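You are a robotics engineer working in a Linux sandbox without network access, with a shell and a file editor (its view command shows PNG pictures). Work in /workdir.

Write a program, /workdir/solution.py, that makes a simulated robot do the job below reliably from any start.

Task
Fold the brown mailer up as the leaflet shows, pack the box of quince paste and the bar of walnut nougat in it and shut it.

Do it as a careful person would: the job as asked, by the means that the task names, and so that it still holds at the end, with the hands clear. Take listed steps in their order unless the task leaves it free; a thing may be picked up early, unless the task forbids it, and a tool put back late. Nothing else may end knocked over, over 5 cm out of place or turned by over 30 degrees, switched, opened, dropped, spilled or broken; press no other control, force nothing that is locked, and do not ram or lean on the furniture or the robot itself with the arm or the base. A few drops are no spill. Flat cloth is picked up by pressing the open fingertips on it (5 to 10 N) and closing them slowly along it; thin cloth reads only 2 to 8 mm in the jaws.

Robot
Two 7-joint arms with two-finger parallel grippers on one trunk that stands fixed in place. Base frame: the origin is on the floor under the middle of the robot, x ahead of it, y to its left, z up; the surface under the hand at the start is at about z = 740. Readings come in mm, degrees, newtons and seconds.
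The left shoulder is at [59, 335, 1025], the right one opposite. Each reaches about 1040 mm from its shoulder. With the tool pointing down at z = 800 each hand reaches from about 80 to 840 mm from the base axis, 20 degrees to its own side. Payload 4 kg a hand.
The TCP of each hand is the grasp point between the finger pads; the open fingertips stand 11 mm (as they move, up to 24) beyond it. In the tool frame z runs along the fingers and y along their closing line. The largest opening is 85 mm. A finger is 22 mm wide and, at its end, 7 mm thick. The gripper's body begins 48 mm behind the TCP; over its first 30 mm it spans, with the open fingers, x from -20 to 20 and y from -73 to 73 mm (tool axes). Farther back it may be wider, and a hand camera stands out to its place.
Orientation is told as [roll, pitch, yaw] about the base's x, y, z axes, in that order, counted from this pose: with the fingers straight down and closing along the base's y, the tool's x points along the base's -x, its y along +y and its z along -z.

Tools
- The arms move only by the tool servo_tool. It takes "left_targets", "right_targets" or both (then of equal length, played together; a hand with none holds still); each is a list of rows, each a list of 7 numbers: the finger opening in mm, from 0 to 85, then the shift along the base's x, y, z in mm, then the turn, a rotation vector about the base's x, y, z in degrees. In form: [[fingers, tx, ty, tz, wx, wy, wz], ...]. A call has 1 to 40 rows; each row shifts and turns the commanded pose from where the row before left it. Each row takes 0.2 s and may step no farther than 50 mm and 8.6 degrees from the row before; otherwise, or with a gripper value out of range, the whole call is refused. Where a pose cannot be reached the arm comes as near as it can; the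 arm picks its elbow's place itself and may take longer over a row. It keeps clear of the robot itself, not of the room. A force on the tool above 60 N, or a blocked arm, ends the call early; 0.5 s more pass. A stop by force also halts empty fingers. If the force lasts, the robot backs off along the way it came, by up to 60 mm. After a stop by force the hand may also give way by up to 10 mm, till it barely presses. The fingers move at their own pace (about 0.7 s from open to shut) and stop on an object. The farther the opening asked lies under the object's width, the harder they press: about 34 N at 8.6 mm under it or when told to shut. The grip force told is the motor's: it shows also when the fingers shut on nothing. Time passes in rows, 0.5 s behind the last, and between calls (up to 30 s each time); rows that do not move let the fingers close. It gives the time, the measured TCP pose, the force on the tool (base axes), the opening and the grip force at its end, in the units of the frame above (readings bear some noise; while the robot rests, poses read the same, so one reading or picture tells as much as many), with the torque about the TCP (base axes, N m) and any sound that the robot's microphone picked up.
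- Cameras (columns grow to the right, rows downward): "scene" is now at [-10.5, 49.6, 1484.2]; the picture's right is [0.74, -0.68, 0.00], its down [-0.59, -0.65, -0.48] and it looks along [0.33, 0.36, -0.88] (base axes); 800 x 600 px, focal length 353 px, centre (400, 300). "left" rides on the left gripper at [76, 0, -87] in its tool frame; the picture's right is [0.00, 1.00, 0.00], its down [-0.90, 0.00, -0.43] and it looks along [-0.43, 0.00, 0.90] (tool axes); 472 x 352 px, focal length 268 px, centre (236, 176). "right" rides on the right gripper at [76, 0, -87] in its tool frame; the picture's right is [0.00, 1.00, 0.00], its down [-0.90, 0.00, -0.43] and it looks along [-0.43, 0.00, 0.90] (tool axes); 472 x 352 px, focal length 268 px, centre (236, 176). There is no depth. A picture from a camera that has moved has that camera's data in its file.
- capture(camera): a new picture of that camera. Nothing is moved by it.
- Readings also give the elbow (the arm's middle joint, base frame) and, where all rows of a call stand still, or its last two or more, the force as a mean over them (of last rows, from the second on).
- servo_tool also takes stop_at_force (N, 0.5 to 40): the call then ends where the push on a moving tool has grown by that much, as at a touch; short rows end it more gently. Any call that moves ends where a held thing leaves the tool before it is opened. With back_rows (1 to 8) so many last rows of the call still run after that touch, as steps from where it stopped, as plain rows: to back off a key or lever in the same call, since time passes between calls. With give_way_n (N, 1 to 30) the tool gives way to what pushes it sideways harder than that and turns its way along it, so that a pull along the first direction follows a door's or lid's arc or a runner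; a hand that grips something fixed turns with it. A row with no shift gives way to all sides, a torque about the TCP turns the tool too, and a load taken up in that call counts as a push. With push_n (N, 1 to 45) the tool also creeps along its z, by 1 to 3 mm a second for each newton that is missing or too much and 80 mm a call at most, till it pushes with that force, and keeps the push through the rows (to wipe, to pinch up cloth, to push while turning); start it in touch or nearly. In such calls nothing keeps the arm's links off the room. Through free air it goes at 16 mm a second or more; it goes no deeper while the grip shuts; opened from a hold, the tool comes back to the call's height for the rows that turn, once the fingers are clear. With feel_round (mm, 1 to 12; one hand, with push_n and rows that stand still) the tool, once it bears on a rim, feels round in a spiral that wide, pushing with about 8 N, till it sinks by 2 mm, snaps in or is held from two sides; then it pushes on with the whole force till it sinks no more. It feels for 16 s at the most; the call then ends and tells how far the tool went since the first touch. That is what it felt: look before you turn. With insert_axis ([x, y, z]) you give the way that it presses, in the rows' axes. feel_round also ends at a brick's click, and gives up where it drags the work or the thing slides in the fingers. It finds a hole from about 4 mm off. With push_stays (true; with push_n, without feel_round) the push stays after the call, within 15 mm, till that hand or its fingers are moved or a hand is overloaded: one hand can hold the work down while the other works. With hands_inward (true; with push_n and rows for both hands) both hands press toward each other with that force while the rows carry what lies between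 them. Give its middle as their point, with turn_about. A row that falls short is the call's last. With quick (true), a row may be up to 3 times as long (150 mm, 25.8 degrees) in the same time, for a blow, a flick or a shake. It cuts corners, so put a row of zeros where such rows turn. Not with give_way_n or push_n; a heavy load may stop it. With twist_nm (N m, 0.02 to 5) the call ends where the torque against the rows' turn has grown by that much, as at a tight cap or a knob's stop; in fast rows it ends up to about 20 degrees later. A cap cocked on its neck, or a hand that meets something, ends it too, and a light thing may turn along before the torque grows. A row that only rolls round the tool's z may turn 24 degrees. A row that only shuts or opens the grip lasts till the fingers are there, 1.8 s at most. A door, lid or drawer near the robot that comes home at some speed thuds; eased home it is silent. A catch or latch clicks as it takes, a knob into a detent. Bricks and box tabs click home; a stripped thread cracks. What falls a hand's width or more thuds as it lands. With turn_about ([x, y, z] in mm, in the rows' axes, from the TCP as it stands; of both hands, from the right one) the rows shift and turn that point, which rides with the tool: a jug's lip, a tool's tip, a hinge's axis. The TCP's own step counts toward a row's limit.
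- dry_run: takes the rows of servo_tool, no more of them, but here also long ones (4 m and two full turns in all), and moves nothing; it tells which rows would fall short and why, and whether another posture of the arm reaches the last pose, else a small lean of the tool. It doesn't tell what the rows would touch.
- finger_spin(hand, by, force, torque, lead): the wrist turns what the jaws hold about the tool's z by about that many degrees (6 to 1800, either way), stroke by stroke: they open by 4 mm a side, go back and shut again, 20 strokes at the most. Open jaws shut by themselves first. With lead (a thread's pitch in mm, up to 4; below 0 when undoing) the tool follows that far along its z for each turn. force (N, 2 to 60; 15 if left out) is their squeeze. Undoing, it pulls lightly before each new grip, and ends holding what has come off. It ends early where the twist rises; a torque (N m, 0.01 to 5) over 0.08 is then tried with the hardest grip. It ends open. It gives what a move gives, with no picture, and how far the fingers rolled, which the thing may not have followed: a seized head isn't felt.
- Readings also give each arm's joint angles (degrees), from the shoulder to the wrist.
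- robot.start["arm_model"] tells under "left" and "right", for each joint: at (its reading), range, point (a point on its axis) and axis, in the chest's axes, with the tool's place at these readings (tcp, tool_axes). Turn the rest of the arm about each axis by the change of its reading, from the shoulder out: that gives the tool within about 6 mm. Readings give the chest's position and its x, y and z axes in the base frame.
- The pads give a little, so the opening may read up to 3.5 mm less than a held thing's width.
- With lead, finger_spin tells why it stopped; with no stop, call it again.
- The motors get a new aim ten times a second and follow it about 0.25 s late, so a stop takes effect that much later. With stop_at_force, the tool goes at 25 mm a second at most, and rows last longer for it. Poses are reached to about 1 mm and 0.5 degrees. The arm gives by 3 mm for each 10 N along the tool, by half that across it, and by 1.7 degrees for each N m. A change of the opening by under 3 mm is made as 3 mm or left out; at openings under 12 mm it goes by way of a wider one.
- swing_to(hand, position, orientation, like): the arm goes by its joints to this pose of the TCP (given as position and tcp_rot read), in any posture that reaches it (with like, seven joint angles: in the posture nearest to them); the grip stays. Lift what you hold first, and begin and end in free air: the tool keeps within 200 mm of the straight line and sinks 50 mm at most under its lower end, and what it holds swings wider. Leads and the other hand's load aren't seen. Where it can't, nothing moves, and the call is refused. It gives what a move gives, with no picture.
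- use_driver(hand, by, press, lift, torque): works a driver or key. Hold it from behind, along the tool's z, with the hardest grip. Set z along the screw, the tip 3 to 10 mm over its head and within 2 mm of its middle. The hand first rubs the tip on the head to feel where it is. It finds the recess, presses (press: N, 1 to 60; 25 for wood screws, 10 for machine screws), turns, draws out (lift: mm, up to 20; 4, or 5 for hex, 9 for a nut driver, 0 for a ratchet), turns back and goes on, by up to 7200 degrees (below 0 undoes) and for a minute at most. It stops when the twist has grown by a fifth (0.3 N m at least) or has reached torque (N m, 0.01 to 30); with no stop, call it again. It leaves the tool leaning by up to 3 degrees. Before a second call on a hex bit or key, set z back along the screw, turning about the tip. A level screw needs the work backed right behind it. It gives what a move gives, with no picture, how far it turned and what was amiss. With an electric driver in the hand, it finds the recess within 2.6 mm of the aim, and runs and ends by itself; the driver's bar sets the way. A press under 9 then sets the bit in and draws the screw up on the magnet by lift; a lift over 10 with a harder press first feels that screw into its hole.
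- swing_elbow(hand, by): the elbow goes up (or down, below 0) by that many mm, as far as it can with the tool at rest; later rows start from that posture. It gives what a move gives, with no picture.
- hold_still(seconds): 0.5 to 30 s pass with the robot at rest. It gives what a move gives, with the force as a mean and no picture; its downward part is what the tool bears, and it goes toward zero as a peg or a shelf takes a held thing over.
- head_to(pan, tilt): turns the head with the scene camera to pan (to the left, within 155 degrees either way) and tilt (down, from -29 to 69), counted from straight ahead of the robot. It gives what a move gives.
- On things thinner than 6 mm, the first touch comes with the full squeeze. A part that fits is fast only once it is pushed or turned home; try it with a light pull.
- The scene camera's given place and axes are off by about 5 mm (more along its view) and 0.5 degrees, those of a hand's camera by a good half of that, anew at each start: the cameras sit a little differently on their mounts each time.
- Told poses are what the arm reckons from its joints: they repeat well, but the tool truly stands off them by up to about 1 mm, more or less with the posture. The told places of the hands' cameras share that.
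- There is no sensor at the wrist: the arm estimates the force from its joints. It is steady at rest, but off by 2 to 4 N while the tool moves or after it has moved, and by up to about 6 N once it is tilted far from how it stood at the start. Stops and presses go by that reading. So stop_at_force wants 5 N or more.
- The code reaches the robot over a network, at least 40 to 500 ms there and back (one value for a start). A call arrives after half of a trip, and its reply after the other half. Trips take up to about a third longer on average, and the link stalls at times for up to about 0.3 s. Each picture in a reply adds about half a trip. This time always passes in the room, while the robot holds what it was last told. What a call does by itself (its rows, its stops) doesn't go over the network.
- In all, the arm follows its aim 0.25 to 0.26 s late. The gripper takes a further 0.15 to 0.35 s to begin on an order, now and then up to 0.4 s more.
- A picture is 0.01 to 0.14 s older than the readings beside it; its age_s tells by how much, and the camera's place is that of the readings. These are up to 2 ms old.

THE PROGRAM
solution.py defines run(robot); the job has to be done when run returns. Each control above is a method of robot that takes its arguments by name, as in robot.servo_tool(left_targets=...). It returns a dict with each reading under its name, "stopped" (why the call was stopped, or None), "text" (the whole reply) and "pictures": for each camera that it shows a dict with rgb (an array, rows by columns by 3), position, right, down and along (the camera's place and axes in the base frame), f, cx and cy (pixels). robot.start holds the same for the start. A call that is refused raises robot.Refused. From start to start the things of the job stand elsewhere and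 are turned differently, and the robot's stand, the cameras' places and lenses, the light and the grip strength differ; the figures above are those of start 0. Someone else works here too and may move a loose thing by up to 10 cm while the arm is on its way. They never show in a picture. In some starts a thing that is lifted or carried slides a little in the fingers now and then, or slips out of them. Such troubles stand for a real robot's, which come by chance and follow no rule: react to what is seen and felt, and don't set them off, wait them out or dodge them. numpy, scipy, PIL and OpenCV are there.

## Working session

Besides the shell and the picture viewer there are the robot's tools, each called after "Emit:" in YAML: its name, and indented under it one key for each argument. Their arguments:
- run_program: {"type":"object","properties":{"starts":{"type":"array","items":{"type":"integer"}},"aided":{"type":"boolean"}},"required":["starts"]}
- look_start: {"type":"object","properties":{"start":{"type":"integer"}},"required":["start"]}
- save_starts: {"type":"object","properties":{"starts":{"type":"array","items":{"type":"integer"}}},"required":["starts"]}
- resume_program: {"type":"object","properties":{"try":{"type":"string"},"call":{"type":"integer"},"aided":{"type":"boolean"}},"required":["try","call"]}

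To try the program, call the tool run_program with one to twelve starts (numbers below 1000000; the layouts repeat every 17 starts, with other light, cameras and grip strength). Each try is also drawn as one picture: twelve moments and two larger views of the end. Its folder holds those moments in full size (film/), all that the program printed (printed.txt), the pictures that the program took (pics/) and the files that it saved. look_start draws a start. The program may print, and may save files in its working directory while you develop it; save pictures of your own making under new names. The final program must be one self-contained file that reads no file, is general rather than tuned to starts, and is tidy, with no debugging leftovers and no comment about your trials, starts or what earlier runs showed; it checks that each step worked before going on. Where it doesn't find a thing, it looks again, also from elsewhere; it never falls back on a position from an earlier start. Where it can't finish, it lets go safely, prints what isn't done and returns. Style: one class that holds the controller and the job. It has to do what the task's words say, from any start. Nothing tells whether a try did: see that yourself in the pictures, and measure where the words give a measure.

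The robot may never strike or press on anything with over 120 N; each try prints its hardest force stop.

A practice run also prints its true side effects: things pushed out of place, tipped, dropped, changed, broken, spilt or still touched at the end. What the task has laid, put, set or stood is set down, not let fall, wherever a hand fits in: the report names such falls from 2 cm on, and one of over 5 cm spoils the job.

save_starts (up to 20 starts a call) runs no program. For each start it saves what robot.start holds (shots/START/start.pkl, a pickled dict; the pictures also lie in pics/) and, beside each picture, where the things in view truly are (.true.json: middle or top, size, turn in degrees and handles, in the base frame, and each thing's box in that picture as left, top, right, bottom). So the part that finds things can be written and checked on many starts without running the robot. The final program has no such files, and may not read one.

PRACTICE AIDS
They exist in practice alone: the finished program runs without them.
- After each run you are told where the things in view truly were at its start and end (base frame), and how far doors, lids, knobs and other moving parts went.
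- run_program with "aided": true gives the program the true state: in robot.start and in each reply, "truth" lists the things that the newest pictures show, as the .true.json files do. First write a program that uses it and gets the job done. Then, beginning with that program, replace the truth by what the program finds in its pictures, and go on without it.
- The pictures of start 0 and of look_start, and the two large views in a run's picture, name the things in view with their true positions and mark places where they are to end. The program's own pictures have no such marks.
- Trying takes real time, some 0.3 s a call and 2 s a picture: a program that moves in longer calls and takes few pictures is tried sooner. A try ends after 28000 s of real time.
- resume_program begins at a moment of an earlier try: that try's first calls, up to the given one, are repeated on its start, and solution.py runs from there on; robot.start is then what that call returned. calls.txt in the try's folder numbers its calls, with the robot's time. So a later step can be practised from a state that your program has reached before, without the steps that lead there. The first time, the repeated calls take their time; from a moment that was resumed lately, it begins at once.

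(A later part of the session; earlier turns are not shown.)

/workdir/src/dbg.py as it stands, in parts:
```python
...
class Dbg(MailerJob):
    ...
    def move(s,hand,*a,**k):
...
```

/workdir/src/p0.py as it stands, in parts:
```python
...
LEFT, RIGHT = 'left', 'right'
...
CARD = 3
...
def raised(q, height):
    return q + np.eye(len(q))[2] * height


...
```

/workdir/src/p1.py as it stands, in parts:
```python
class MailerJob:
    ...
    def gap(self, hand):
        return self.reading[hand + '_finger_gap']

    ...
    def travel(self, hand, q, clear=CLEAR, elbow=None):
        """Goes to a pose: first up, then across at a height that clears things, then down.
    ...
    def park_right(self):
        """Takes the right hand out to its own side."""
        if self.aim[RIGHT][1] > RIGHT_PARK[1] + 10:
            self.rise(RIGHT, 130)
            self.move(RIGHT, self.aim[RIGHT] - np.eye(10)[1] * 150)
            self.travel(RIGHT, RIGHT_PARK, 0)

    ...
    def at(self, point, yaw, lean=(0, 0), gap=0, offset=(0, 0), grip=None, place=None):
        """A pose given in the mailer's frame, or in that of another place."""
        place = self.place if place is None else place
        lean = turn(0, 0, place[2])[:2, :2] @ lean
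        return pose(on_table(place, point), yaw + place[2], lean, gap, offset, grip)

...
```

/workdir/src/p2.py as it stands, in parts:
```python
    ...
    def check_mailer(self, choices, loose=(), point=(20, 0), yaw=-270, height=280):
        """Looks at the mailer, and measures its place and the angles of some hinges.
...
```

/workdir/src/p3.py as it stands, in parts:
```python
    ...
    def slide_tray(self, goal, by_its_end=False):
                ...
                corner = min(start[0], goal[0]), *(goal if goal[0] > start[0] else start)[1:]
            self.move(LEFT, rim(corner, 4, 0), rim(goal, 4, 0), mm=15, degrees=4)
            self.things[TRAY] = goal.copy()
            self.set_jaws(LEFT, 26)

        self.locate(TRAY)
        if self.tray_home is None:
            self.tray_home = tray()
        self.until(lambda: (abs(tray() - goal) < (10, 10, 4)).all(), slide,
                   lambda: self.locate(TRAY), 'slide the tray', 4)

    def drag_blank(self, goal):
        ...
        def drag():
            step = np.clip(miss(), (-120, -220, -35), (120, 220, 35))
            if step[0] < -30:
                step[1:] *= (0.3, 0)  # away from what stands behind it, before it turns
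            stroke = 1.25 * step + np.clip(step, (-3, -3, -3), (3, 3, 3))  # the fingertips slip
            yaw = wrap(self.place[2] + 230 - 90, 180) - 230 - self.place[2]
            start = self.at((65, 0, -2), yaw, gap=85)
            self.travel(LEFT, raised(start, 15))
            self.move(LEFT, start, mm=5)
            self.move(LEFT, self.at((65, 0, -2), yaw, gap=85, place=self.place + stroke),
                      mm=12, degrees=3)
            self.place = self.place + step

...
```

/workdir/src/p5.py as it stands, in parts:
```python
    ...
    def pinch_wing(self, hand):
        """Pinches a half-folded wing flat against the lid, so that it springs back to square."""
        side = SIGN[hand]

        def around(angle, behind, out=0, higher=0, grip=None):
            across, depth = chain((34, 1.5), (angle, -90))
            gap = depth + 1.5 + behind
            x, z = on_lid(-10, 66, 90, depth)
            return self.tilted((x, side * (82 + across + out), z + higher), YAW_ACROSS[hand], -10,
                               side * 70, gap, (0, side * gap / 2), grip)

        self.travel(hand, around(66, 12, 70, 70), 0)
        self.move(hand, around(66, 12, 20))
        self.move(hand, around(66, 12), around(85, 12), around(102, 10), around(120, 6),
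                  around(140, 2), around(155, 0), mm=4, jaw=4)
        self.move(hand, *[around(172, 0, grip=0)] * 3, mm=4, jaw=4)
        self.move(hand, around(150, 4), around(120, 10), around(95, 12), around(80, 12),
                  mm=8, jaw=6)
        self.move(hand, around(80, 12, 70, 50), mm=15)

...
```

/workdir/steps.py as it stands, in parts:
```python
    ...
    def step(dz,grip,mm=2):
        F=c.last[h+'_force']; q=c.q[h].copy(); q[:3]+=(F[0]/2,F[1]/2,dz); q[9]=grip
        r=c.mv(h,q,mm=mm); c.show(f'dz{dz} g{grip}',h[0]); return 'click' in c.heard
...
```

```bash
cd /workdir && cat src/p4.py; cat mv.sh last mont.py
```

```text
    # ------------------------------------------------------------------ folding the walls

    def pin(self, hand, q, force=40):
        """Holds the blank down with closed fingers. The blank goes along if they creep."""
        self.travel(hand, raised(q, 12), *((CLEAR, ELBOW[LEFT]) if hand == LEFT else (150,)))
        self.move(hand, raised(q, 1.5), mm=6)
        before = self.measured(hand)
        self.press(hand, force)
        self.place[:2] += (self.measured(hand) - before)[:2]

    def lift_edge(self, hand, finger, reach, length, arc):
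        """Presses a fingertip against the edge of a flat flap and lifts it by friction.

        finger(x, z) is the pose at x from a hinge, and the edge is expected at reach. arc
        lists angles of the flap, which has the given length, each with how far the aim lies
        inside the edge. Gives the height of the table and the reach, as felt.
        """
        def lag():
            return (self.measured(hand) - self.aim[hand])[:2] @ outward

        outward = unit(bearing(finger(1, 0) - finger(0, 0)))
        push = arc[0][1]
        for _ in range(4):
            self.move(hand, finger(reach + 10, max(self.aim[hand][2] - TABLE, 10)),
                      finger(reach + 10, 10))
            self.move(hand, finger(reach + 10, -2.5), mm=4)
            ground = self.measured(hand)[2] - TABLE
            felt = reach
            for _ in range(2):
                self.move(hand, finger(felt - push, ground - 3), mm=3)
                felt = np.clip(felt - push + lag(), reach - 6, reach + 6)
                if lag() > push - 2:
                    break
            self.note('edge', (ground, felt, lag()))
            self.move(hand, *[finger(*((felt - length, ground) + (length - inside) * unit(angle)))
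                              for angle, inside in arc], mm=2.5 if length < 100 else 4)
            if lag() > 2:
                return ground, felt
            self.note('slipped', None)
        raise RuntimeError('its edge slips off the finger')

    def fold_front_wall(self):
        def finger(x, z, lean=0):
            return self.at((-56.5 - x, -30, z), 0, (-lean, 0), offset=(-11, 0))

        def behind(angle, radius, lean):
            return finger(*(chain((radius, 1.5), (angle, -90)) + (0, 1.5)), lean)

        self.pin(LEFT, self.at((42, -30, CARD), -90, (15, 0)))
        self.travel(RIGHT, finger(72, 100), 0)
        edge = self.lift_edge(RIGHT, finger, 65, 65, ((10, 15), (20, 15), (32, 14), (46, 10)))[1]
        self.place[:2] += unit(self.place[2]) * (65 - edge)
        self.move(RIGHT, finger(60, 28), finger(72, 18), finger(72, 4), mm=8)
        self.move(RIGHT, *[finger(*((64.5 - push) * unit(angle) - (0, 13)))
                           for angle, push in ((16, 6), (30, 6), (45, 5), (60, 3), (75, 2))], mm=5)
        self.move(RIGHT, behind(90, 50, 0), behind(105, 50, 5), behind(120, 48, 12),
                  behind(135, 46, 18), behind(147, 45, 22), mm=5)
        self.move(RIGHT, behind(157, 45, 22), behind(167, 45, 22), mm=3)
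        self.move(RIGHT, finger(-25, 42, 18), finger(-5, 50, 10), finger(35, 60), finger(45, 120),
                  mm=12)

    def check_front_wall(self):
        self.park_right()
        self.check_mailer({'front wall': (0, 15, 30, 72, 82)}, ['left front ear'], (40, 0), -90)
        if self.bends['front wall'] > 65:
            self.bends.update({f'{side} front ear': -22 for side in SIGN})

    def fold_back_wall(self):
        """Lifts the far edge of the lid, takes the lid by its wing and folds it over."""
        def finger(x, z):
            return self.at((56.5 + x, -10, z), -360, offset=(11, 0))

        def hand(x, z, lean, gap=70, grip=None):
            return self.at((56.5 + x, 110, z), -90, (lean, 0), gap, (0, gap / 2), grip)

        def pushing(wall, lid, lean, overlap=32):
            return hand(*(chain((65, 94), (wall, lid)) - overlap * unit(90 - lean) + (0, 1.5)),
                        lean)

        def holding(wall, along=62, gap=CARD, grip=0, lean=0):
            return hand(*(chain((65, along), (wall, 90 - wall - lean)) + 1.5), lean, gap, grip)

        self.travel(LEFT, finger(200, 280), elbow=60)
        self.pin(RIGHT, self.at((-22, -10, 5), 0, (-12, 0)))
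        self.move(LEFT, finger(241, 150))
        edge = self.lift_edge(LEFT, finger, 233.5, 233.5,
                              ((4, 8), (8, 8.5), (14, 9), (22, 11), (28, 14)))[1]
        self.place[:2] += unit(self.place[2]) * (edge - 233.5)
        self.move(LEFT, finger(228, 50), finger(240, 30), finger(240, 3), mm=15)
        self.move(LEFT, *[finger(*(228 * unit(angle) - (0, 17)))
                          for angle in (5, 12, 20, 30, 40, 55)], mm=10)
        self.move(LEFT, *[finger(*(radius * unit(angle) - (0, 17)))
                          for angle, radius in ((40, 232), (25, 236), (15, 245))],
                  finger(235, 130), finger(220, 200), mm=25)
        self.travel(LEFT, hand(180, 200, 12), 0)
        self.move(LEFT, hand(175, 30, 12), hand(168, 5, 12), mm=30)
        self.move(LEFT, pushing(8, 14, 12, 34), pushing(18, 24, 12), pushing(34, 31, 8),
                  pushing(52, 36, 0), mm=10)
        self.move(LEFT, holding(52, gap=10, grip=10), jaw=8)
        self.move(LEFT, *[holding(52)] * 4)
        if self.gap(LEFT) < 1.2:
            raise RuntimeError('the lid is not in the jaws')
        self.move(LEFT, holding(62, 65), holding(75, 68), holding(90, 69), mm=5)
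        for along in range(62, 40, -5):
            self.move(LEFT, holding(90, along), mm=4)
            if self.force(LEFT)[2] > 5:
                break
        along = self.measured(LEFT)[2] - TABLE - 66
        self.move(LEFT, *[holding(wall, along) for wall in (90, 105, 120, 130, 140, 150, 160)],
                  mm=5)
        self.move(LEFT, *[holding(wall, along) for wall in (140, 125, 110, 95)],
                  holding(80, along, lean=8), mm=10, degrees=4)
        self.set_jaws(LEFT, 20)
        self.move(LEFT, raised(self.aim[LEFT], 10) + np.r_[70 * unit(self.place[2] + 90), [0] * 8])

    def check_back_wall(self):
        self.park_right()
        self.check_mailer({'back wall': range(0, 90, 8), 'lid': range(-20, 40, 10)},
                          ['front wall', 'tuck flap'], (40, 0), -90, 300)

    def fold_ear(self, hand, end):
        side, way = SIGN[hand], 1 if end == 'back' else -1
        cos, sin = unit(72 if end == 'back' else 78)
        up, inward, out = vec(way * cos, 0, sin), vec(-way * sin, 0, cos), vec(0, side, 0)

        def behind(angle, clear=0, radius=38):
            along = unit(angle) @ (out, inward)
            normal = unit(angle - 90) @ (out, inward)
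            finger = 11 * abs(normal[0]) + 5 * abs(side * normal[1] - normal[2])
            height = np.interp(angle, (45, 110), (30, 18))  # low down, it spares the wall
            point = (way * 56.5, side * 90, 1.5) + height * up + radius * along
            return self.at(point + normal * (1.5 + clear + finger), YAW_ALONG[hand], (0, side * 45))

        self.move(hand, raised(behind(-20, 24, 68), 90), behind(-20, 24, 68), behind(-20, 20))
        self.move(hand, *map(behind, (-20, 0, 20, 45, 70, 90, 110, 130, 145, 160)), mm=7)
        self.move(hand, behind(130, 4), behind(100, 4), behind(70, 8), behind(70, 30),
                  raised(behind(70, 45), 70), mm=15)

    def fold_ears(self, hand):
        beside = self.at((0, SIGN[hand] * 220, 160), YAW_ALONG[hand], (0, SIGN[hand] * 45))
        if hand == LEFT:
            self.travel(LEFT, beside, elbow=60)
            self.pin(RIGHT, self.at((-15, -10, 5), 0, (-8, 0)))
        else:
            self.pin(LEFT, self.at((-5, 50, CARD), -90))
            self.travel(RIGHT, beside, 0)
        for end in ('back', 'front'):
            if self.bends[f'{hand} {end} ear'] < 50:
                self.fold_ear(hand, end)

    def check_ears(self, hand):
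        self.park_right()
        self.check_mailer({f'{hand} {end} ear': (-20, 0, 30, 76) for end in ('back', 'front')},
                          ['front wall', 'back wall', 'lid'], (10, 0),
                          -90 if hand == LEFT else -270, 300)

    def crease_side_wall(self, hand):
        """Lifts a side wall by its edge and creases its inner half down."""
        side = SIGN[hand]

        def finger(y, z, lean=0, gap=0, thickness=6.5):
            return self.at((0, side * (93.2 + y), z), YAW_ALONG[hand], (0, side * lean), gap,
                           (0, -side * (gap / 2 + thickness)))

        def at_edge(outer, top, inner, push, lean=0):
            point = chain((65.1, 6.9, 62 - push), (outer, top, inner)) + (edge - 134, 1.5)
            return finger(*(point - 14 * unit(90 - lean)), lean)

        def face(outer, inner, down=41):
            return chain((65.1, 6.9, down, 1.5), (outer, 10, inner, -90)) + (0, 1.5)

        ground, edge = self.lift_edge(hand, finger, 134.5, 62,
                                      ((10, 11.5), (20, 11.5), (30, 10.5), (42, 8), (52, 6)))
        self.move(hand, finger(128, 32), finger(142, 20), finger(142, ground + 4), mm=10)
        self.move(hand, at_edge(0, 0, 16, 3), at_edge(3, 8, 25, 3), at_edge(12, 8, 33, 2, 5),
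                  at_edge(28, 8, 38, 1, 10), mm=5)
        self.move(hand, finger(*face(48, 38), 10), finger(*face(64, 42), 10, 12),
                  finger(*face(77, 50), 10, 40), mm=7, jaw=5)
        self.move(hand, finger(*face(84, 70), 10, 48), finger(*face(85, 86), 8, 48), mm=6, jaw=5)
        y, z = face(86, 105, 35)
        self.move(hand, finger(y, z, 0, 9.5 - y, 0), mm=3, jaw=3)
        away = finger(*face(77, 55), 10, 60, 22)
        self.move(hand, finger(*face(85, 86), 8, 48), away, raised(away, 70), mm=12, jaw=6)

    def hold_ears(self):
        """The left hand presses on the left ears and, as it closes, stands both long walls up."""
        def on_ears(angle, radius=61):
            x, z = radius * unit(angle) + (56.5, 1.5)
            gap = min(2 * x - 7, x + 85 - widest)
            return self.at((x - gap / 2 - 3.5, 99, z), -90, gap=gap)

        first = min(self.bends['back wall'] + 30, 100)  # just behind the back ear's corner
        widest = 56.5 + 76 * unit(first)[0]
        self.travel(LEFT, raised(on_ears(first, 76), 60), 0)
        self.move(LEFT, on_ears(first, 76))
        self.move(LEFT, on_ears(first + 7, 64), mm=3, jaw=4)
        for angle in np.linspace(first + 14, 135, 5):
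            self.move(LEFT, on_ears(angle), mm=3, jaw=4)
        self.press(LEFT, 22)

    def latch_side_wall(self, hand):
        """Forks the creased wall, folds it double and presses its tabs home with the palm."""
        side, tilt = SIGN[hand], 37

        def behind(outer, lean=25, gap=56, back=0):
            y, z = chain((52, 1.5), (outer, -90)) + (0, 1.5) + back * unit(outer - lean)
            return self.at((28, side * (93.2 + y), z), YAW_ALONG[hand],
                           (0, side * (lean + 90 - outer)), gap, (0, side * gap / 2))

        def fork(gap, z, tilt=tilt, y=1.5, grip=None):
            return self.at((28, side * (93.2 + y), z + 11 * unit(tilt)[1]), YAW_ALONG[hand],
                           (-tilt, 0), gap, (0, side * gap / 2), grip)

        def push(depth, grip, mm):
            q = raised(self.aim[hand], -depth)
            q[:2] += self.force(hand)[:2] / 2
            q[GRIP] = grip
            self.move(hand, q, mm=mm)

        self.move(hand, raised(behind(50, back=70), 50), behind(46, back=70), behind(46), mm=20)
        self.move(hand, *map(behind, (55, 65, 75, 83, 91)), mm=6)
        self.move(hand, behind(91, 12, 46), fork(35, 53, 0), mm=5, jaw=4, degrees=4)
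        self.move(hand, fork(31, 46, 10), fork(30, 34), fork(30, 27), mm=5, jaw=4, degrees=5)
        self.move(hand, fork(21, 20), fork(15, 14), mm=2, jaw=3)
        if hand == RIGHT:
            self.rise(LEFT, 170)
        self.clicked = False
        self.move(hand, fork(10, 12, grip=8.3), mm=0.5)
        for _ in range(9):
            push(5, 8.3, 2)
            if self.clicked or self.force(hand)[2] > 38:
                break
        for grip in (13, 5, 13, 5, 13):
            push(1, grip, 0.4)
            if self.clicked and grip == 13:
                break
        z = self.measured(hand)[2] - TABLE - 11 * unit(tilt)[1]
        self.move(hand, fork(16, z, y=4.5), fork(30, 25, y=12), mm=5)
        self.rise(hand, 130)

    def hold_wall(self, hand, x=0, tilt=0, slide_to=None):
        """Takes a finished side wall in the jaws and presses the box down by it."""
        def grasp(gap, grip=None):
            return self.at((x, SIGN[hand] * 89.8, 30), YAW_ALONG[hand], (-tilt, 0), gap, grip=grip)

        self.travel(hand, raised(grasp(30), 80), CLEAR if hand == LEFT else 130)
        self.move(hand, grasp(30), mm=25)
        self.move(hand, *[grasp(10, 0)] * 2)
        if not 6 < self.gap(hand) < 14:
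            raise RuntimeError(f'the {hand} wall is not where it was seen')
        if slide_to is not None:
            self.place = slide_to.copy()
            self.move(hand, grasp(10, 0), mm=15, degrees=4)
        self.press(hand, 30)
        self.place[:2] += (self.measured(hand) - grasp(10))[:2]

    def let_go_of_wall(self, hand):
        self.sync(hand)
        self.move(hand, raised(self.aim[hand], 10))
        self.set_jaws(hand, 26)
        self.rise(hand, 150)

    def fold_side_wall(self, hand):
        if hand == RIGHT:
            self.pin(LEFT, self.at((-5, 50, CARD), -90))
            self.travel(RIGHT, self.at((0, -240, 120), 0), 0)
        else:
            self.travel(LEFT, self.at((0, 300, CLEAR), self.aim[LEFT][YAW]))
            self.hold_wall(RIGHT, slide_to=self.box_spot)
            self.travel(LEFT, self.at((0, 240, 140), -360), elbow=60)
        if self.bends[f'{hand} inner wall'] < 40:
            self.crease_side_wall(hand)
        if hand == RIGHT:
            self.hold_ears()
        self.latch_side_wall(hand)
        if hand == LEFT:
            self.let_go_of_wall(RIGHT)

    def check_side_wall(self, hand):
        self.park_right()
        if self.clicked:
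            self.clicked = False
            self.bends.update({f'{hand} {name}': 90 for name in (
                'outer wall', 'wall top', 'inner wall', 'front ear', 'back ear')})
            self.bends.update({'front wall': 90, 'back wall': 90, 'lid': -15})
            self.check_mailer({'lid': (-20, -10)}, ['tuck flap'], (10, 0), -270, 300)
        else:
            self.check_mailer({f'{hand} outer wall': range(0, 70, 15),
                               f'{hand} inner wall': range(0, 80, 15)},
                              ['front wall', 'back wall', 'lid'], (10, SIGN[hand] * 60), -270, 300)

    def fold_walls(self):
        bends = self.bends
        self.until(lambda: bends['front wall'] > 65, self.fold_front_wall, self.check_front_wall,
                   'fold the front wall', 5)
        self.until(lambda: bends['back wall'] > 58, self.fold_back_wall, self.check_back_wall,
                   'fold the back wall', 5)
        for hand in (LEFT, RIGHT):
            self.until(lambda: min(bends[f'{hand} front ear'], bends[f'{hand} back ear']) > 50,
                       lambda: self.fold_ears(hand), lambda: self.check_ears(hand),
                       f'fold the {hand} ears')
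        for hand in (RIGHT, LEFT):
            self.until(lambda: bends[f'{hand} wall top'] == 90, lambda: self.fold_side_wall(hand),
                       lambda: self.check_side_wall(hand), f'lock the {hand} wall')

#!/bin/bash
# mv.sh RUN FROM TO
awk -F'[][]' -v a=$2 -v b=$3 '$2>=a && $2<=b' $(ls -d /workdir/runs/$1*/ | tail -1)moves.txt | cut -c1-${4:-190}
#!/bin/bash
cat $(ls -d runs/* | tail -1)/printed.txt
"""mont.py RUNGLOB [slice] [cols]: montage of logged pictures"""
import sys,glob,pickle,numpy as np
from PIL import Image,ImageDraw
g=sys.argv[1]
if g=='l': g=sorted(glob.glob('runs/*/'))[-1][5:8]
L=[]
for d in sorted(glob.glob(f'runs/{g}*/log.pkl')): L+=[(d.split('/')[1],e) for e in eval("pickle.load(open(d,'rb'))["+(sys.argv[2] if len(sys.argv)>2 else ':')+"]")]
w,h=472,352; cols=min(int(sys.argv[3]) if len(sys.argv)>3 else 4,len(L)); W=Image.new('RGB',(w*cols,h*((len(L)+cols-1)//cols)))
for i,(d,e) in enumerate(L):
    im=Image.fromarray(np.asarray(e['pic']['rgb'],np.uint8)).resize((w,h)).point(lambda v:int(255*(v/255)**0.7)); ImageDraw.Draw(im).text((4,4),f"{d} {e['n']}",fill=(0,255,255))
    W.paste(im,((i%cols)*w,(i//cols)*h))
W.save('pics/a.png'); print(len(L))
```

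```bash
cd /workdir && nproc; ls -ld --time-style=full-iso runs/09* runs/08[6-9]*; for d in runs/092* runs/091* runs/090*; do echo $d; ls -l --time-style=full-iso $d | head -12; tail -2 $d/calls.txt | cut -c1-200; done
```

```text
2
drwxr-xr-x 4 agent agent 4096 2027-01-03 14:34:06.768730445 +0000 runs/087_start4
drwxr-xr-x 4 agent agent 4096 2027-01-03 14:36:06.084734806 +0000 runs/088_start4
drwxr-xr-x 4 agent agent 4096 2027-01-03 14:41:17.804746199 +0000 runs/089_start4
drwxr-xr-x 4 agent agent 4096 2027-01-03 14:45:46.080756005 +0000 runs/090_start4
drwxr-xr-x 4 agent agent 4096 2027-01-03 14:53:31.400773012 +0000 runs/091_start1
drwxr-xr-x 4 agent agent 4096 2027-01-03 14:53:07.224772128 +0000 runs/091_start4
drwxr-xr-x 4 agent agent 4096 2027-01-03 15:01:49.028791200 +0000 runs/092_start3
drwxr-xr-x 4 agent agent 4096 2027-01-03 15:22:36.780836804 +0000 runs/092_start4
runs/092_start3
total 14468
-rw-r--r-- 1 agent agent    2266 1970-01-01 00:00:00.000000000 +0000 calls.txt
drwxr-xr-x 2 agent agent    4096 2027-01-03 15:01:49.008791199 +0000 film
-rw-r--r-- 1 agent agent 1535676 1970-01-01 00:00:00.000000000 +0000 film.png
-rw-r--r-- 1 agent agent 8985413 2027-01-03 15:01:26.834381375 +0000 log.pkl
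-rw-r--r-- 1 agent agent    7445 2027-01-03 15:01:26.828790388 +0000 moves.txt
drwxr-xr-x 2 agent agent    4096 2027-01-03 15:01:25.838585914 +0000 pics
-rw-r--r-- 1 agent agent     447 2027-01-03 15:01:26.828790388 +0000 printed.txt
-rw-r--r-- 1 agent agent   67939 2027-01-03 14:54:13.415006999 +0000 solution.py
-rw-r--r-- 1 agent agent 4196106 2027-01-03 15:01:26.838402265 +0000 state.pkl
108 392.7 s servo_tool
109 392.8 s capture
runs/092_start4
total 22236
-rw-r--r-- 1 agent agent     9001 1970-01-01 00:00:00.000000000 +0000 calls.txt
drwxr-xr-x 2 agent agent     4096 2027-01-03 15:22:36.732836802 +0000 film
-rw-r--r-- 1 agent agent  1612466 1970-01-01 00:00:00.000000000 +0000 film.png
-rw-r--r-- 1 agent agent 15526855 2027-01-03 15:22:02.816835563 +0000 log.pkl
-rw-r--r-- 1 agent agent    36271 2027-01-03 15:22:02.812835563 +0000 moves.txt
drwxr-xr-x 2 agent agent     4096 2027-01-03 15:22:02.458751826 +0000 pics
-rw-r--r-- 1 agent agent     1394 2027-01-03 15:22:02.808835562 +0000 printed.txt
-rw-r--r-- 1 agent agent    67939 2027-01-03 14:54:11.568413479 +0000 solution.py
-rw-r--r-- 1 agent agent  5490672 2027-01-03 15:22:02.824835563 +0000 state.pkl
403 1092.7 s servo_tool
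404 1092.8 s capture
runs/091_start1
total 17636
-rw-r--r-- 1 agent agent     2372 1970-01-01 00:00:00.000000000 +0000 calls.txt
drwxr-xr-x 2 agent agent     4096 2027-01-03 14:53:31.340773010 +0000 film
-rw-r--r-- 1 agent agent  1503342 1970-01-01 00:00:00.000000000 +0000 film.png
-rw-r--r-- 1 agent agent 16123953 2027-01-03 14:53:12.716772329 +0000 log.pkl
-rw-r--r-- 1 agent agent     8324 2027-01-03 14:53:12.696772328 +0000 moves.txt
drwxr-xr-x 2 agent agent     4096 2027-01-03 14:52:55.475663964 +0000 pics
-rw-r--r-- 1 agent agent      522 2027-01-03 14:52:55.500771700 +0000 printed.txt
-rw-r--r-- 1 agent agent    68383 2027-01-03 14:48:30.106206172 +0000 solution.py
-rw-r--r-- 1 agent agent   325123 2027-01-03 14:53:12.719646456 +0000 state.pkl
112 241.9 s servo_tool
113 243.8 s servo_tool
runs/091_start4
total 17640
-rw-r--r-- 1 agent agent     2143 1970-01-01 00:00:00.000000000 +0000 calls.txt
drwxr-xr-x 2 agent agent     4096 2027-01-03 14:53:07.184772127 +0000 film
-rw-r--r-- 1 agent agent  1507320 1970-01-01 00:00:00.000000000 +0000 film.png
-rw-r--r-- 1 agent agent 16132042 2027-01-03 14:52:56.820771748 +0000 log.pkl
-rw-r--r-- 1 agent agent     7279 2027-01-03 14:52:56.813227375 +0000 moves.txt
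drwxr-xr-x 2 agent agent     4096 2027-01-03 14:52:39.271652180 +0000 pics
-rw-r--r-- 1 agent agent      524 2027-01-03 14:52:39.296771107 +0000 printed.txt
-rw-r--r-- 1 agent agent    68383 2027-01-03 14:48:29.387717674 +0000 solution.py
-rw-r--r-- 1 agent agent   325526 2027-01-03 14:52:56.824739094 +0000 state.pkl
102 209.3 s servo_tool
103 210.9 s servo_tool
runs/090_start4
total 7180
-rw-r--r-- 1 agent agent    1507 1970-01-01 00:00:00.000000000 +0000 calls.txt
drwxr-xr-x 2 agent agent    4096 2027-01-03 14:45:46.044756003 +0000 film
-rw-r--r-- 1 agent agent 1466074 1970-01-01 00:00:00.000000000 +0000 film.png
-rw-r--r-- 1 agent agent 5461956 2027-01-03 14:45:28.330379106 +0000 log.pkl
-rw-r--r-- 1 agent agent    4600 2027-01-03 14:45:28.324755356 +0000 moves.txt
drwxr-xr-x 2 agent agent    4096 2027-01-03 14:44:41.232462063 +0000 pics
-rw-r--r-- 1 agent agent     561 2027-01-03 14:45:19.932936117 +0000 printed.txt
-rw-r--r-- 1 agent agent   68157 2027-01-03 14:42:49.267327667 +0000 solution.py
-rw-r--r-- 1 agent agent  325325 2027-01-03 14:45:28.332755356 +0000 state.pkl
72 144.9 s servo_tool
73 146.5 s servo_tool
```

```bash
cd /workdir && grep -n "pinch_wing\|roll_wing\|check\|----" runs/092_start4/moves.txt | tail -45 | cut -c1-200; grep "drag\|blank" runs/092_start3/moves.txt | cut -c1-160 | head -60
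```

```text
314:[299] ---- fold the left wing
321:[306] roll_wing:1196 l(75.3,114.5,240.6) F(1,2,1) g69.9/0.0 | d(-2,0,1) 
322:[307] roll_wing:1197 l(75.4,114.8,130.6) F(1,-0,1) g69.9/0.0 | d(-2,0,1) lT88
323:[308] roll_wing:1198 l(57.0,114.8,131.1) F(-1,-0,-0) g2.7/38.1 | d(-1,0,-0) lT88
324:[309] roll_wing:1201 l(33.6,61.3,132.4) F(4,4,2) g3.1/38.8 | d(-2,1,1) lT88 L-4 lW131 T-4
325:[310] roll_wing:1203 l(26.1,92.2,131.3) F(-1,2,6) g2.7/38.8 | d(0,0,-0) lT88 lW72
326:[311] roll_wing:1205 l(34.2,92.3,250.3) F(1,1,1) g39.9/0.0 | d(0,1,-0) L-10 lW66
328:[313] pinch_wing:1218 l(38.5,167.0,207.5) F(1,0,2) g44.1/0.0 | d(0,2,1) L-10 lW66
329:[314] pinch_wing:1219 l(38.3,115.9,137.4) F(1,0,2) g44.1/0.0 | d(0,2,1) lT88 lW66
330:[315] pinch_wing:1220 l(53.1,51.9,134.5) F(2,3,2) g15.5/1.5 | d(1,2,-0) lT88 L-9 lW159
331:[316] pinch_wing:1222 l(63.0,50.3,134.0) F(2,5,5) g7.6/21.5 | d(1,2,1) lT88 L-12 lW172
332:[317] pinch_wing:1223 l(36.1,89.1,137.3) F(2,0,2) g48.1/0.0 | d(1,2,1) lT88 L-16 lW94
333:[318] pinch_wing:1225 l(35.9,159.9,187.5) F(1,-2,3) g48.1/0.0 | d(1,2,1) lT88 L-16 lW94
345:[330] check | d(2.2,0.8,-1.4) L-15 lW94 T-1 SEEN lW94 L-17 T4
346:[330] ---- fold the right wing
354:[338] roll_wing:1196 r(75.8,-115.8,240.8) F(1,2,2) g70.3/0.1 | d(1,-0,-0) lT87 lI93
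355:[339] roll_wing:1197 r(76.1,-115.1,131.3) F(1,1,1) g70.3/0.1 | d(1,-0,-0) lT87 lI93
356:[340] roll_wing:1198 r(57.2,-115.2,130.9) F(3,3,0) g2.7/38.7 | d(1,-0,-0) lT87 lI93
357:[341] roll_wing:1201 r(32.3,-61.7,131.9) F(5,2,3) g3.1/39.1 | d(0,-1,-0) lT87 lI94 L-4 rW131 T-4
358:[342] roll_wing:1203 r(25.7,-91.8,130.3) F(3,-2,1) g2.7/38.4 | d(2,-0,1) lT87 lI94 rW73
359:[343] roll_wing:1205 r(33.6,-90.9,251.7) F(1,1,1) g39.9/0.0 | d(3,-0,1) lT87 lI94 L-10 rW66
361:[345] pinch_wing:1218 r(39.1,-166.9,206.4) F(2,-0,2) g44.1/0.0 | d(3,-0,1) lT87 lI94 L-10 rW66
362:[346] pinch_wing:1219 r(38.7,-116.5,136.3) F(2,1,2) g44.1/0.0 | d(3,-0,-0) lT87 lI94 rW66
363:[347] pinch_wing:1220 r(53.8,-51.9,133.9) F(3,-2,4) g17.6/2.0 | d(3,-0,1) lT87 lI94 L-10 rW156
364:[348] pinch_wing:1222 r(63.9,-51.1,132.3) F(3,-6,4) g7.6/34.4 | d(3,-0,1) lT86 lI94 L-11 rW172
365:[349] pinch_wing:1223 r(35.9,-88.7,137.2) F(2,-1,1) g48.1/0.0 | d(3,-0,1) lT86 lI94 L-14 rW94
366:[350] pinch_wing:1225 r(36.1,-159.1,186.3) F(2,0,3) g48.1/0.0 | d(3,-0,1) lT86 lI94 L-14 rW93
376:[360] check | d(0.4,1.6,-0.8) L-14 rW93 T-1 SEEN rW80 L-16 T7
377:[360] ---- fold the right wing
384:[367] pinch_wing:1218 r(38.9,-166.8,206.8) F(1,-1,3) g44.1/0.1 | d(0,-0,0) lT85 lI95 rW93
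385:[368] pinch_wing:1219 r(39.4,-117.4,137.2) F(3,1,2) g44.1/0.0 | d(0,-0,0) lT85 lI95 rW93
386:[369] pinch_wing:1220 r(54.5,-52.3,134.8) F(2,-3,3) g15.5/1.3 | d(1,-0,0) lT85 lI95 L-11 rW158
387:[370] pinch_wing:1222 r(63.4,-50.8,133.2) F(3,-6,6) g7.6/36.6 | d(1,-0,0) lT85 lI95 L-11 rW172
388:[371] pinch_wing:1223 r(37.2,-89.9,137.2) F(2,-1,2) g48.1/0.1 | d(1,-0,0) lT85 lI95 rW98
389:[372] pinch_wing:1225 r(36.7,-159.7,186.7) F(2,0,2) g48.1/0.1 | d(1,-0,0) lT85 lI95 rW98
399:[382] check | d(0.7,1.8,-0.4) L-15 rW98 T-1 SEEN rW80 L-18 T7
400:[382] ---- fold the right wing
407:[389] pinch_wing:1218 r(38.7,-166.8,206.2) F(2,-1,4) g44.3/0.0 | d(0,0,-0) lT84 lI97 L-15 rW98
408:[390] pinch_wing:1219 r(39.4,-116.8,136.7) F(2,-0,3) g44.3/0.1 | d(0,0,-0) rT88 lT84 lI97 rW98
409:[391] pinch_wing:1220 r(54.2,-52.9,134.0) F(2,-1,3) g13.7/1.2 | d(0,0,1) rT88 lT84 lI97 L-10 rW161
410:[392] pinch_wing:1222 r(63.0,-50.6,132.2) F(2,-5,4) g7.6/33.9 | d(1,0,1) rT88 lT84 lI97 L-11 rW172
411:[393] pinch_wing:1223 r(36.6,-89.4,136.7) F(2,-1,3) g48.1/0.1 | d(1,0,1) rT88 lT83 lI97 L-15 rW101
412:[394] pinch_wing:1225 r(36.3,-159.3,186.3) F(1,-1,2) g48.1/0.0 | d(1,0,1) rT88 lT83 lI97 L-15 rW101
422:[404] check | d(-0.1,1.3,-0.7) L-15 rW100 T-1 SEEN rW80 L-18 T8
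423:[404] ---- end
[9] blank | d(1,2,-0) 
[29] ---- drag the blank
[31] drag:731 l(64.5,-0.2,13.7) F(0,1,0) g85.2/0.1 | d(1,2,-0) 
[32] drag:732 l(65.0,-0.1,2.8) F(0,-3,9) g85.5/2.2 | d(1,2,-0) 
[33] drag:733 l(66.1,-119.1,3.1) F(0,4,6) g85.5/2.0 | d(-66,-66,-2) 
[37] blank | d(1,2,0) 
[37] ---- drag the blank
[39] drag:731 l(65.7,-0.6,12.4) F(-0,-0,2) g85.2/0.1 | d(1,2,0) 
[40] drag:732 l(65.1,-0.2,2.6) F(-0,-0,10) g85.5/2.1 | d(1,2,0) 
[41] drag:733 l(252.8,-135.7,1.2) F(-1,2,7) g86.8/2.6 | d(-8,-221,27) 
[45] blank | d(1,2,0) 
[45] ---- drag the blank
[47] drag:731 l(65.3,-0.2,12.7) F(2,-1,1) g85.2/0.1 | d(1,2,0) 
[48] drag:732 l(64.9,0.2,2.8) F(-0,0,12) g85.5/1.6 | d(1,2,0) 
[49] drag:733 l(89.7,-10.7,2.3) F(-1,1,8) g86.1/2.3 | d(9,-20,5) 
[53] blank | d(0,2,-1) 
[53] ---- drag the blank
[55] drag:731 l(65.0,-0.7,12.5) F(1,-1,-0) g85.2/0.1 | d(0,2,-1) 
[56] drag:732 l(65.7,-0.5,2.9) F(-2,0,11) g85.5/1.6 | d(0,2,-1) 
[57] drag:733 l(70.0,1.6,2.5) F(-3,3,12) g86.1/2.6 | d(1,0,0) 
[61] blank | d(1,2,-0) 
[61] ---- drag the blank
[63] drag:731 l(65.2,-0.5,13.6) F(0,-0,0) g85.2/0.0 | d(1,2,-0) 
[64] drag:732 l(65.8,-0.3,2.8) F(1,-0,10) g85.5/1.8 | d(1,2,-0) 
[65] drag:733 l(68.7,2.4,2.6) F(-1,-1,8) g85.5/2.2 | d(1,1,-0) 
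[69] blank | d(1,2,-0) 
[69] ---- drag the blank
[71] drag:731 l(65.0,0.4,14.6) F(1,1,0) g85.2/0.1 | d(1,2,-0) 
[72] drag:732 l(65.3,-0.2,2.8) F(-1,1,7) g85.5/1.5 | d(1,2,-0) 
[73] drag:733 l(67.6,3.3,2.9) F(0,0,8) g85.5/1.7 | d(1,1,-0) 
[77] blank | d(0,2,-0) 
[77] ---- drag the blank
[79] drag:731 l(65.2,-0.4,14.0) F(1,1,1) g85.2/0.0 | d(0,2,-0) 
[80] drag:732 l(65.8,-0.2,2.8) F(-1,1,9) g85.5/1.2 | d(0,2,-0) 
[81] drag:733 l(66.8,3.2,2.6) F(1,0,9) g85.5/1.6 | d(1,2,-0) 
[85] blank | d(0,2,-1) 
[85] ---- drag the blank
[87] drag:731 l(64.6,0.4,14.6) F(1,1,0) g85.2/0.0 | d(0,2,-1) 
[88] drag:732 l(64.9,0.1,2.7) F(-1,-1,9) g85.5/1.3 | d(0,2,-1) 
[89] drag:733 l(66.5,4.1,2.7) F(1,-1,8) g85.5/1.6 | d(1,1,-1) 
[93] blank | d(1,2,-1) 
[93] ---- drag the blank
[95] drag:731 l(64.5,0.3,13.4) F(2,-1,1) g85.2/0.1 | d(1,2,-1) 
[96] drag:732 l(65.2,-0.0,2.8) F(0,0,9) g85.5/1.7 | d(1,2,-1) 
[97] drag:733 l(66.9,4.3,2.5) F(2,-1,8) g85.5/1.9 | d(1,2,-1) 
[101] blank | d(0,2,-1) 
[101] ---- drag the blank
[103] drag:731 l(65.5,-0.2,14.0) F(0,-1,0) g85.2/0.2 | d(0,2,-1) 
[104] drag:732 l(65.7,0.4,2.9) F(2,0,8) g85.5/1.3 | d(0,2,-1) 
[105] drag:733 l(67.0,4.4,2.8) F(0,0,9) g85.5/1.3 | d(0,2,0) 
[109] blank | d(0,3,0) 
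```

```bash
cd /workdir && python - <<'E'
import re
def sub(f,a,b):
    s=open(f).read(); assert s.count(a)==1,(f,a,s.count(a)); open(f,'w').write(s.replace(a,b))
sub('src/p3.py',"""            start = self.at((65, 0, -2), yaw, gap=85)
            self.travel(LEFT, raised(start, 15))
            self.move(LEFT, start, mm=5)
            self.move(LEFT, self.at((65, 0, -2), yaw, gap=85, place=self.place + stroke),
                      mm=12, degrees=3)
""","""            detour = max(0, 5 * abs(step[2]) - np.hypot(*step[:2]) / 2)  # it turns only as it goes
            start, *way = [self.at((65, 0, -2), yaw, gap=85, place=self.place + shift)
                           for shift in (0, stroke / 2 + (0, min(detour, 90), 0), stroke)]
            self.travel(LEFT, raised(start, 15))
            self.move(LEFT, start, mm=5)
            self.move(LEFT, *way, mm=12, degrees=3)
""")
sub('src/p3.py',"(10, 10, 4)","(15, 15, 5)")
sub('src/p5.py',"""        self.move(hand, *[around(172, 0, grip=0)] * 3, mm=4, jaw=4)
""","""        self.move(hand, *[around(172, 0, grip=0)] * 3, mm=4, jaw=4)
        if 1.8 * CARD < self.gap(hand) < 4 * CARD:
            self.bends[f'{hand} lid wing'] = 93
""")
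sub('src/p5.py',"""        self.park_right()
        self.check_mailer({f'{hand} lid wing': (0, 20, 45, 66, 80, 94)}, ['lid', 'tuck flap'],
                          (20, 0), -90 if hand == LEFT else -270, 290)
""","""        wing = f'{hand} lid wing'
        self.park_right()
        self.check_mailer({wing: (0, 20, 45, 93 if self.bends[wing] > 82 else 66)},
                          ['lid', 'tuck flap'], (20, 0), -90 if hand == LEFT else -270, 290)
""")
E
./mk all
```

```text
(no output)
```

Emit:
run_program:
  starts: [4,3]
  aided: true

```text
start 4: the program ran to its end; ended at 797 s after 281 calls; force stops 0; side effects: gift tray was pushed out of place; picture: runs/093_start4/film.png
truly, at the start (base frame, mm): brown mailer middle [404.0, 585.0, 741.0], turned -81.0 degrees; box of quince paste middle [480.0, 243.0, 753.0], turned -135.0 degrees; brown mailer inside top [408.0, 585.0, 743.0], turned -81.0 degrees; bar of walnut nougat middle [402.0, 147.0, 753.0], turned -124.0 degrees; brown mailer right outer wall middle [424.0, 460.0, 741.0], turned to -0.0 degrees (shut 90.0, open 0.0); brown mailer right wall top middle [430.0, 425.0, 741.0], turned to 0.0 degrees (shut 90.0, open 0.0); brown mailer right inner wall middle [435.0, 390.0, 741.0], turned to 0.0 degrees (shut 90.0, open 0.0); brown mailer right back ear middle [509.0, 485.0, 741.0], turned to 0.0 degrees (shut 90.0, open 0.0); brown mailer right front ear middle [336.0, 457.0, 741.0], turned to -0.0 degrees (shut 90.0, open 0.0); brown mailer back wall middle [492.0, 599.0, 741.0], turned to -0.0 degrees (shut 90.0, open 0.0); brown mailer front wall middle [317.0, 571.0, 741.0], turned to 0.0 degrees (shut 90.0, open 0.0); brown mailer right lid wing middle [595.0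, 508.0, 741.0], turned to 0.0 degrees (shut 90.0, open 0.0); walnut sweets tray middle [437.0, 190.0, 746.0], turned 141.0 degrees; brown mailer lid middle [578.0, 613.0, 741.0], turned to -0.0 degrees (shut 90.0, open 0.0); brown mailer left outer wall middle [384.0, 709.0, 741.0], turned to -0.0 degrees (shut 90.0, open 0.0); brown mailer left back ear middle [472.0, 712.0, 741.0], turned to 0.0 degrees (shut 90.0, open 0.0)
truly, at the end (base frame, mm): brown mailer middle [418.0, 59.0, 741.0], turned -89.0 degrees; box of quince paste middle [832.0, 7.0, 753.0], turned 174.0 degrees; brown mailer inside top [422.0, 59.0, 743.0], turned -89.0 degrees; brown mailer lid middle [561.0, 62.0, 822.0], turned to -20.0 degrees (shut 90.0, open 0.0); brown mailer front wall middle [356.0, 58.0, 773.0], turned to 79.9 degrees (shut 90.0, open 0.0); brown mailer tuck flap middle [632.0, 63.0, 866.0], turned to -0.5 degrees (shut 90.0, open 0.0); brown mailer right front ear middle [382.0, -36.0, 777.0], turned to 80.5 degrees (shut 90.0, open 0.0); brown mailer right back ear middle [476.0, -36.0, 781.0], turned to 76.2 degrees (shut 90.0, open 0.0); brown mailer right lid wing middle [564.0, -44.0, 821.0], turned to -1.3 degrees (shut 90.0, open 0.0); brown mailer back wall middle [495.0, 60.0, 767.0], turned to 52.0 degrees (shut 90.0, open 0.0); brown mailer left lid wing middle [559.0, 168.0, 821.0], turned to -1.4 degrees (shut 90.0, open 0.0); brown mailer left front ear middle [376.0, 159.0, 776.0], turned to 64.0 degrees (shut 90.0, open 0.0); brown mailer left back ear middle [474.0, 162.0, 780.0], turned to 61.2 degrees (shut 90.0, open 0.0); brown mailer right outer wall middle [421.0, -67.0, 742.0], turned to 0.1 degrees (shut 90.0, open 0.0); brown mailer right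 inner wall middle [422.0, -123.0, 768.0], turned to 59.2 degrees (shut 90.0, open 0.0); brown mailer left outer wall middle [416.0, 185.0, 742.0], turned to 0.3 degrees (shut 90.0, open 0.0)
truly, parts that move: brown mailer right outer wall turns from 90 (shut) to 0 (open) degrees: -0 at the start, -14.9 to 80.7 on the way, 0.1 at the end; brown mailer right wall top turns from 90 (shut) to 0 (open) degrees: 0 at the start, -1.9 to 13 on the way, -1.5 at the end; brown mailer right inner wall turns from 90 (shut) to 0 (open) degrees: 0 at the start, 0 to 132 on the way, 59.2 at the end; brown mailer right back ear turns from 90 (shut) to 0 (open) degrees: 0 at the start, -18.3 to 151.9 on the way, 76.2 at the end; brown mailer right front ear turns from 90 (shut) to 0 (open) degrees: -0 at the start, -36.9 to 158.5 on the way, 80.5 at the end; brown mailer back wall turns from 90 (shut) to 0 (open) degrees: -0 at the start, -0 to 143.9 on the way, 52 at the end; brown mailer front wall turns from 90 (shut) to 0 (open) degrees: 0 at the start, 0 to 150.1 on the way, 79.9 at the end; brown mailer right lid wing turns from 90 (shut) to 0 (open) degrees: 0 at the start, -4.2 to 0 on the way, -1.3 at the end
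[11] spots | d(2,2,-0) (250.0,-74.0,403.0,245.0,0.0)
[46] calibrated | d(-0.1,0.7,-0.6) (0.5,-4.2,-0.0,-0.3,0.2,-0.2)
[56] slipped | d(2,0,-1) 
[72] check | d(1.0,0.6,-0.5) F79 lfe-20 SEEN F81 lfe-17
[107] check | d(-0.5,0.0,-0.8) B68 F79 L-15 T-1 SEEN B67 L-14 F81 T-2
[128] check | d(-0.4,-0.9,-0.9) B62 F74 lbe79 lfe83 L-17 SEEN lbe79 lfe78 F76 B63 L-15
[149] check | d(-0.6,2.0,-0.5) B62 F71 rbe77 rfe80 L-21 SEEN rbe77 rfe76 F73 B62 L-20
[206] check | d(-27.0,-178.0,3.9) B55 F79 rO6 L-20 SEEN rO-36 rI-19 F92 B95 L4
[206] RETRY lock the right wall
[217] slipped | d(-36,-178,5) B55 F79 lbe74 rfe63 lfe65 rO6 L-20
[222] slipped | d(-36,-178,5) B55 F79 lbe74 rfe63 lfe65 rO6 L-20
[227] slipped | d(-36,-178,5) B55 F79 lbe74 rfe63 lfe65 rO6 L-20
[232] slipped | d(-36,-178,5) B55 F79 lbe74 rfe63 lfe65 rO6 L-20
A try to lock the right wall broke off: its edge slips off the finger
[245] check | d(12.8,-60.7,9.9) B55 F79 L-20 SEEN rO30 rI0 F104 B95 L3
[245] RETRY lock the right wall
[255] slipped | d(-2,-79,14) F92 lbe55 rfe81 lfe50 rO-4 rI59
[260] slipped | d(-2,-80,14) F92 lbe55 rfe81 lfe50 rO-4 rI59
[265] slipped | d(-2,-80,14) F91 lbe55 rfe81 lfe50 rO-4 rI59
[270] slipped | d(-3,-80,14) F92 lbe55 rfe81 lfe50 rO-4 rI59
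A try to lock the right wall broke off: its edge slips off the finger
[281] check | d(14.0,-19.9,3.3) B52 F80 rO0 rI59 L-20 SEEN rO-47 rI-20 F104 B104 L-4
Giving up: could not lock the right wall. Not done: fold up the walls, pack the sweets, shut the mailer, put the tray back.

start 3: the program ran to its end; ended at 492 s after 156 calls; force stops 0; side effects: gift tray was pushed out of place; picture: runs/093_start3/film.png
truly, at the start (base frame, mm): brown mailer middle [519.0, 579.0, 741.0], turned -136.0 degrees; box of quince paste middle [590.0, 233.0, 753.0], turned -72.0 degrees; brown mailer inside top [522.0, 576.0, 743.0], turned -136.0 degrees; bar of walnut nougat middle [641.0, 120.0, 753.0], turned -61.0 degrees; brown mailer back wall middle [580.0, 514.0, 741.0], turned to -0.0 degrees (shut 90.0, open 0.0); brown mailer right outer wall middle [428.0, 492.0, 741.0], turned to -0.0 degrees (shut 90.0, open 0.0); brown mailer front wall middle [458.0, 643.0, 741.0], turned to 0.0 degrees (shut 90.0, open 0.0); brown mailer right back ear middle [496.0, 436.0, 741.0], turned to 0.0 degrees (shut 90.0, open 0.0); brown mailer right front ear middle [375.0, 563.0, 741.0], turned to -0.0 degrees (shut 90.0, open 0.0); brown mailer right wall top middle [402.0, 467.0, 741.0], turned to 0.0 degrees (shut 90.0, open 0.0); brown mailer right inner wall middle [376.0, 443.0, 741.0], turned to 0.0 degrees (shut 90.0, open 0.0); brown mailer left outer wall middle [610.0, 666.0, 741.0], turned to -0.0 degrees (shut 90.0, open 0.0); brown mailer left back ear middle [663.0, 595.0, 741.0], turned to 0.0 degrees (shut 90.0, open 0.0); brown mailer lid middle [641.0, 451.0, 741.0], turned to -0.0 degrees (shut 90.0, open 0.0); brown mailer left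 front ear middle [542.0, 722.0, 741.0], turned to -0.0 degrees (shut 90.0, open 0.0); brown mailer right lid wing middle [564.0, 378.0, 741.0], turned to 0.0 degrees (shut 90.0, open 0.0)
truly, at the end (base frame, mm): brown mailer middle [454.0, 248.0, 742.0], turned -93.0 degrees; box of quince paste middle [740.0, 13.0, 753.0], turned -7.0 degrees; brown mailer inside top [458.0, 248.0, 743.0], turned -93.0 degrees; bar of walnut nougat middle [864.0, 12.0, 753.0], turned 4.0 degrees; brown mailer front wall middle [391.0, 252.0, 773.0], turned to 78.3 degrees (shut 90.0, open 0.0); brown mailer left front ear middle [392.0, 366.0, 771.0], turned to -14.0 degrees (shut 90.0, open 0.0); brown mailer back wall middle [543.0, 243.0, 742.0], turned to 0.0 degrees (shut 90.0, open 0.0); brown mailer left back ear middle [548.0, 358.0, 742.0], turned to 0.1 degrees (shut 90.0, open 0.0); brown mailer left outer wall middle [461.0, 374.0, 742.0], turned to 0.0 degrees (shut 90.0, open 0.0); brown mailer right front ear middle [379.0, 138.0, 771.0], turned to -14.0 degrees (shut 90.0, open 0.0); brown mailer lid middle [630.0, 238.0, 742.0], turned to -0.0 degrees (shut 90.0, open 0.0); brown mailer left wall top middle [463.0, 410.0, 742.0], turned to -0.0 degrees (shut 90.0, open 0.0); brown mailer right back ear middle [535.0, 129.0, 742.0], turned to 0.1 degrees (shut 90.0, open 0.0); brown mailer right outer wall middle [447.0, 123.0, 742.0], turned to 0.0 degrees (shut 90.0, open 0.0); brown mailer left lid wing middle [636.0, 344.0, 742.0], turned to 0.1 degrees (shut 90.0, open 0.0); brown mailer left inner wall middle [465.0, 445.0, 742.0], turned to 0.0 degrees (shut 90.0, open 0.0)
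truly, parts that move: brown mailer back wall turns from 90 (shut) to 0 (open) degrees: -0 at the start, -0 to -0 on the way, 0 at the end; brown mailer right outer wall turns from 90 (shut) to 0 (open) degrees: -0 at the start, -0 to -0 on the way, 0 at the end; brown mailer front wall turns from 90 (shut) to 0 (open) degrees: 0 at the start, 0 to 148.4 on the way, 78.3 at the end; brown mailer right back ear turns from 90 (shut) to 0 (open) degrees: 0 at the start, 0 to 0.1 on the way, 0.1 at the end; brown mailer right front ear turns from 90 (shut) to 0 (open) degrees: -0 at the start, -30.7 to -0 on the way, -14 at the end; brown mailer right wall top turns from 90 (shut) to 0 (open) degrees: 0 at the start, 0 to 0 on the way, -0 at the end; brown mailer right inner wall turns from 90 (shut) to 0 (open) degrees: 0 at the start, 0 to 0 on the way, 0 at the end; brown mailer left outer wall turns from 90 (shut) to 0 (open) degrees: -0 at the start, -0 to -0 on the way, 0 at the end
out of reach, approached as far as the arm can: row 34 (row 34: joint 4, 6 at its end (1 is at the shoulder); short by 9.0 mm and 8.0 degrees)
[117] SWING REFUSED r(-85.5,-733.4,310.2) F(1,-0,2) g0.0/30.2 | d(-0,-0,0) F78(-104,10,-85,100,11,79,127)
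[118] pin:782 r(-24.6,-49.2,261.9) F(-0,-0,-0) g0.0/29.7 | d(-0,-0,0) F78 rfe-14 lfe-14 !!Noneright hand out of reach, approached as far as the arm can: row 18 (row 18: the arm would meet the other arm; short by 41.0 mm and 4.0 degrees)
A try to fold the back wall broke off: the right hand did not end at [432. 239. 757.]
[126] check | d(-0.4,-0.5,0.0) B0 F78 L-0 SEEN B0 L-0 F81 T-1
[126] RETRY fold the back wall
[126] SWING REFUSED l(40.0,24.3,299.1) F(-0,-0,2) g85.2/0.1 | d(-0,-1,0) rfe-14 lfe-14(-33,34,-70,82,31,86,-123)
[127] fold_back_wall:860 l(246.0,-8.4,281.6) F(1,-0,1) g0.0/29.8 | d(-0,-1,0)  !!Noneleft hand out of reach, approached as far as the arm can: row 33 (row 33: joint 4, 6 at its end (1 is at the shoulder); short by 5.0 mm and 4.0 degrees)
[127] SWING REFUSED r(-85.2,-733.6,310.9) F(0,-1,1) g0.0/29.6 | d(-0,-1,0) (-104,11,-85,100,11,80,126)
[128] pin:782 r(-24.3,-51.3,261.1) F(1,-1,0) g0.0/30.0 | d(-0,-1,0) rfe-14 lfe-14 !!Noneright hand out of reach, approached as far as the arm can: row 18 (row 18: the arm would meet the other arm; short by 40.0 mm and 4.0 degrees)
A try to fold the back wall broke off: the right hand did not end at [432. 240. 757.]
[136] check | d(-0.0,-0.2,0.1) B0 F78 L-0 SEEN B-1 L1 F81 T-1
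[136] RETRY fold the back wall
[136] SWING REFUSED l(40.5,24.9,300.0) F(-1,-0,1) g71.6/0.0 | d(-0,-0,0) F78 rfe-14 lfe-14(-32,33,-70,82,31,86,-123)
[137] fold_back_wall:860 l(247.4,-8.8,280.0) F(1,-1,0) g0.0/29.3 | d(-0,-0,0) F78 !!Noneleft hand out of reach, approached as far as the arm can: row 34 (row 34: joint 4, 6 at its end (1 is at the shoulder); short by 9.0 mm and 8.0 degrees)
[137] SWING REFUSED r(-84.8,-733.5,309.8) F(0,-1,2) g0.0/30.1 | d(-0,-0,0) F78(-104,11,-85,100,11,80,126)
[138] pin:782 r(-24.8,-50.1,262.5) F(-1,-1,0) g0.0/29.8 | d(-0,-0,0) F78 rfe-14 lfe-14 !!Noneright hand out of reach, approached as far as the arm can: row 18 (row 18: the arm would meet the other arm; short by 41.0 mm and 4.0 degrees)
A try to fold the back wall broke off: the right hand did not end at [432. 239. 757.]
[146] check | d(-0.4,-0.7,0.0) B0 F78 L-0 SEEN B-1 L1 F81 T-1
Giving up: could not fold the back wall. Not done: fold up the walls, pack the sweets, shut the mailer, put the tray back.
```

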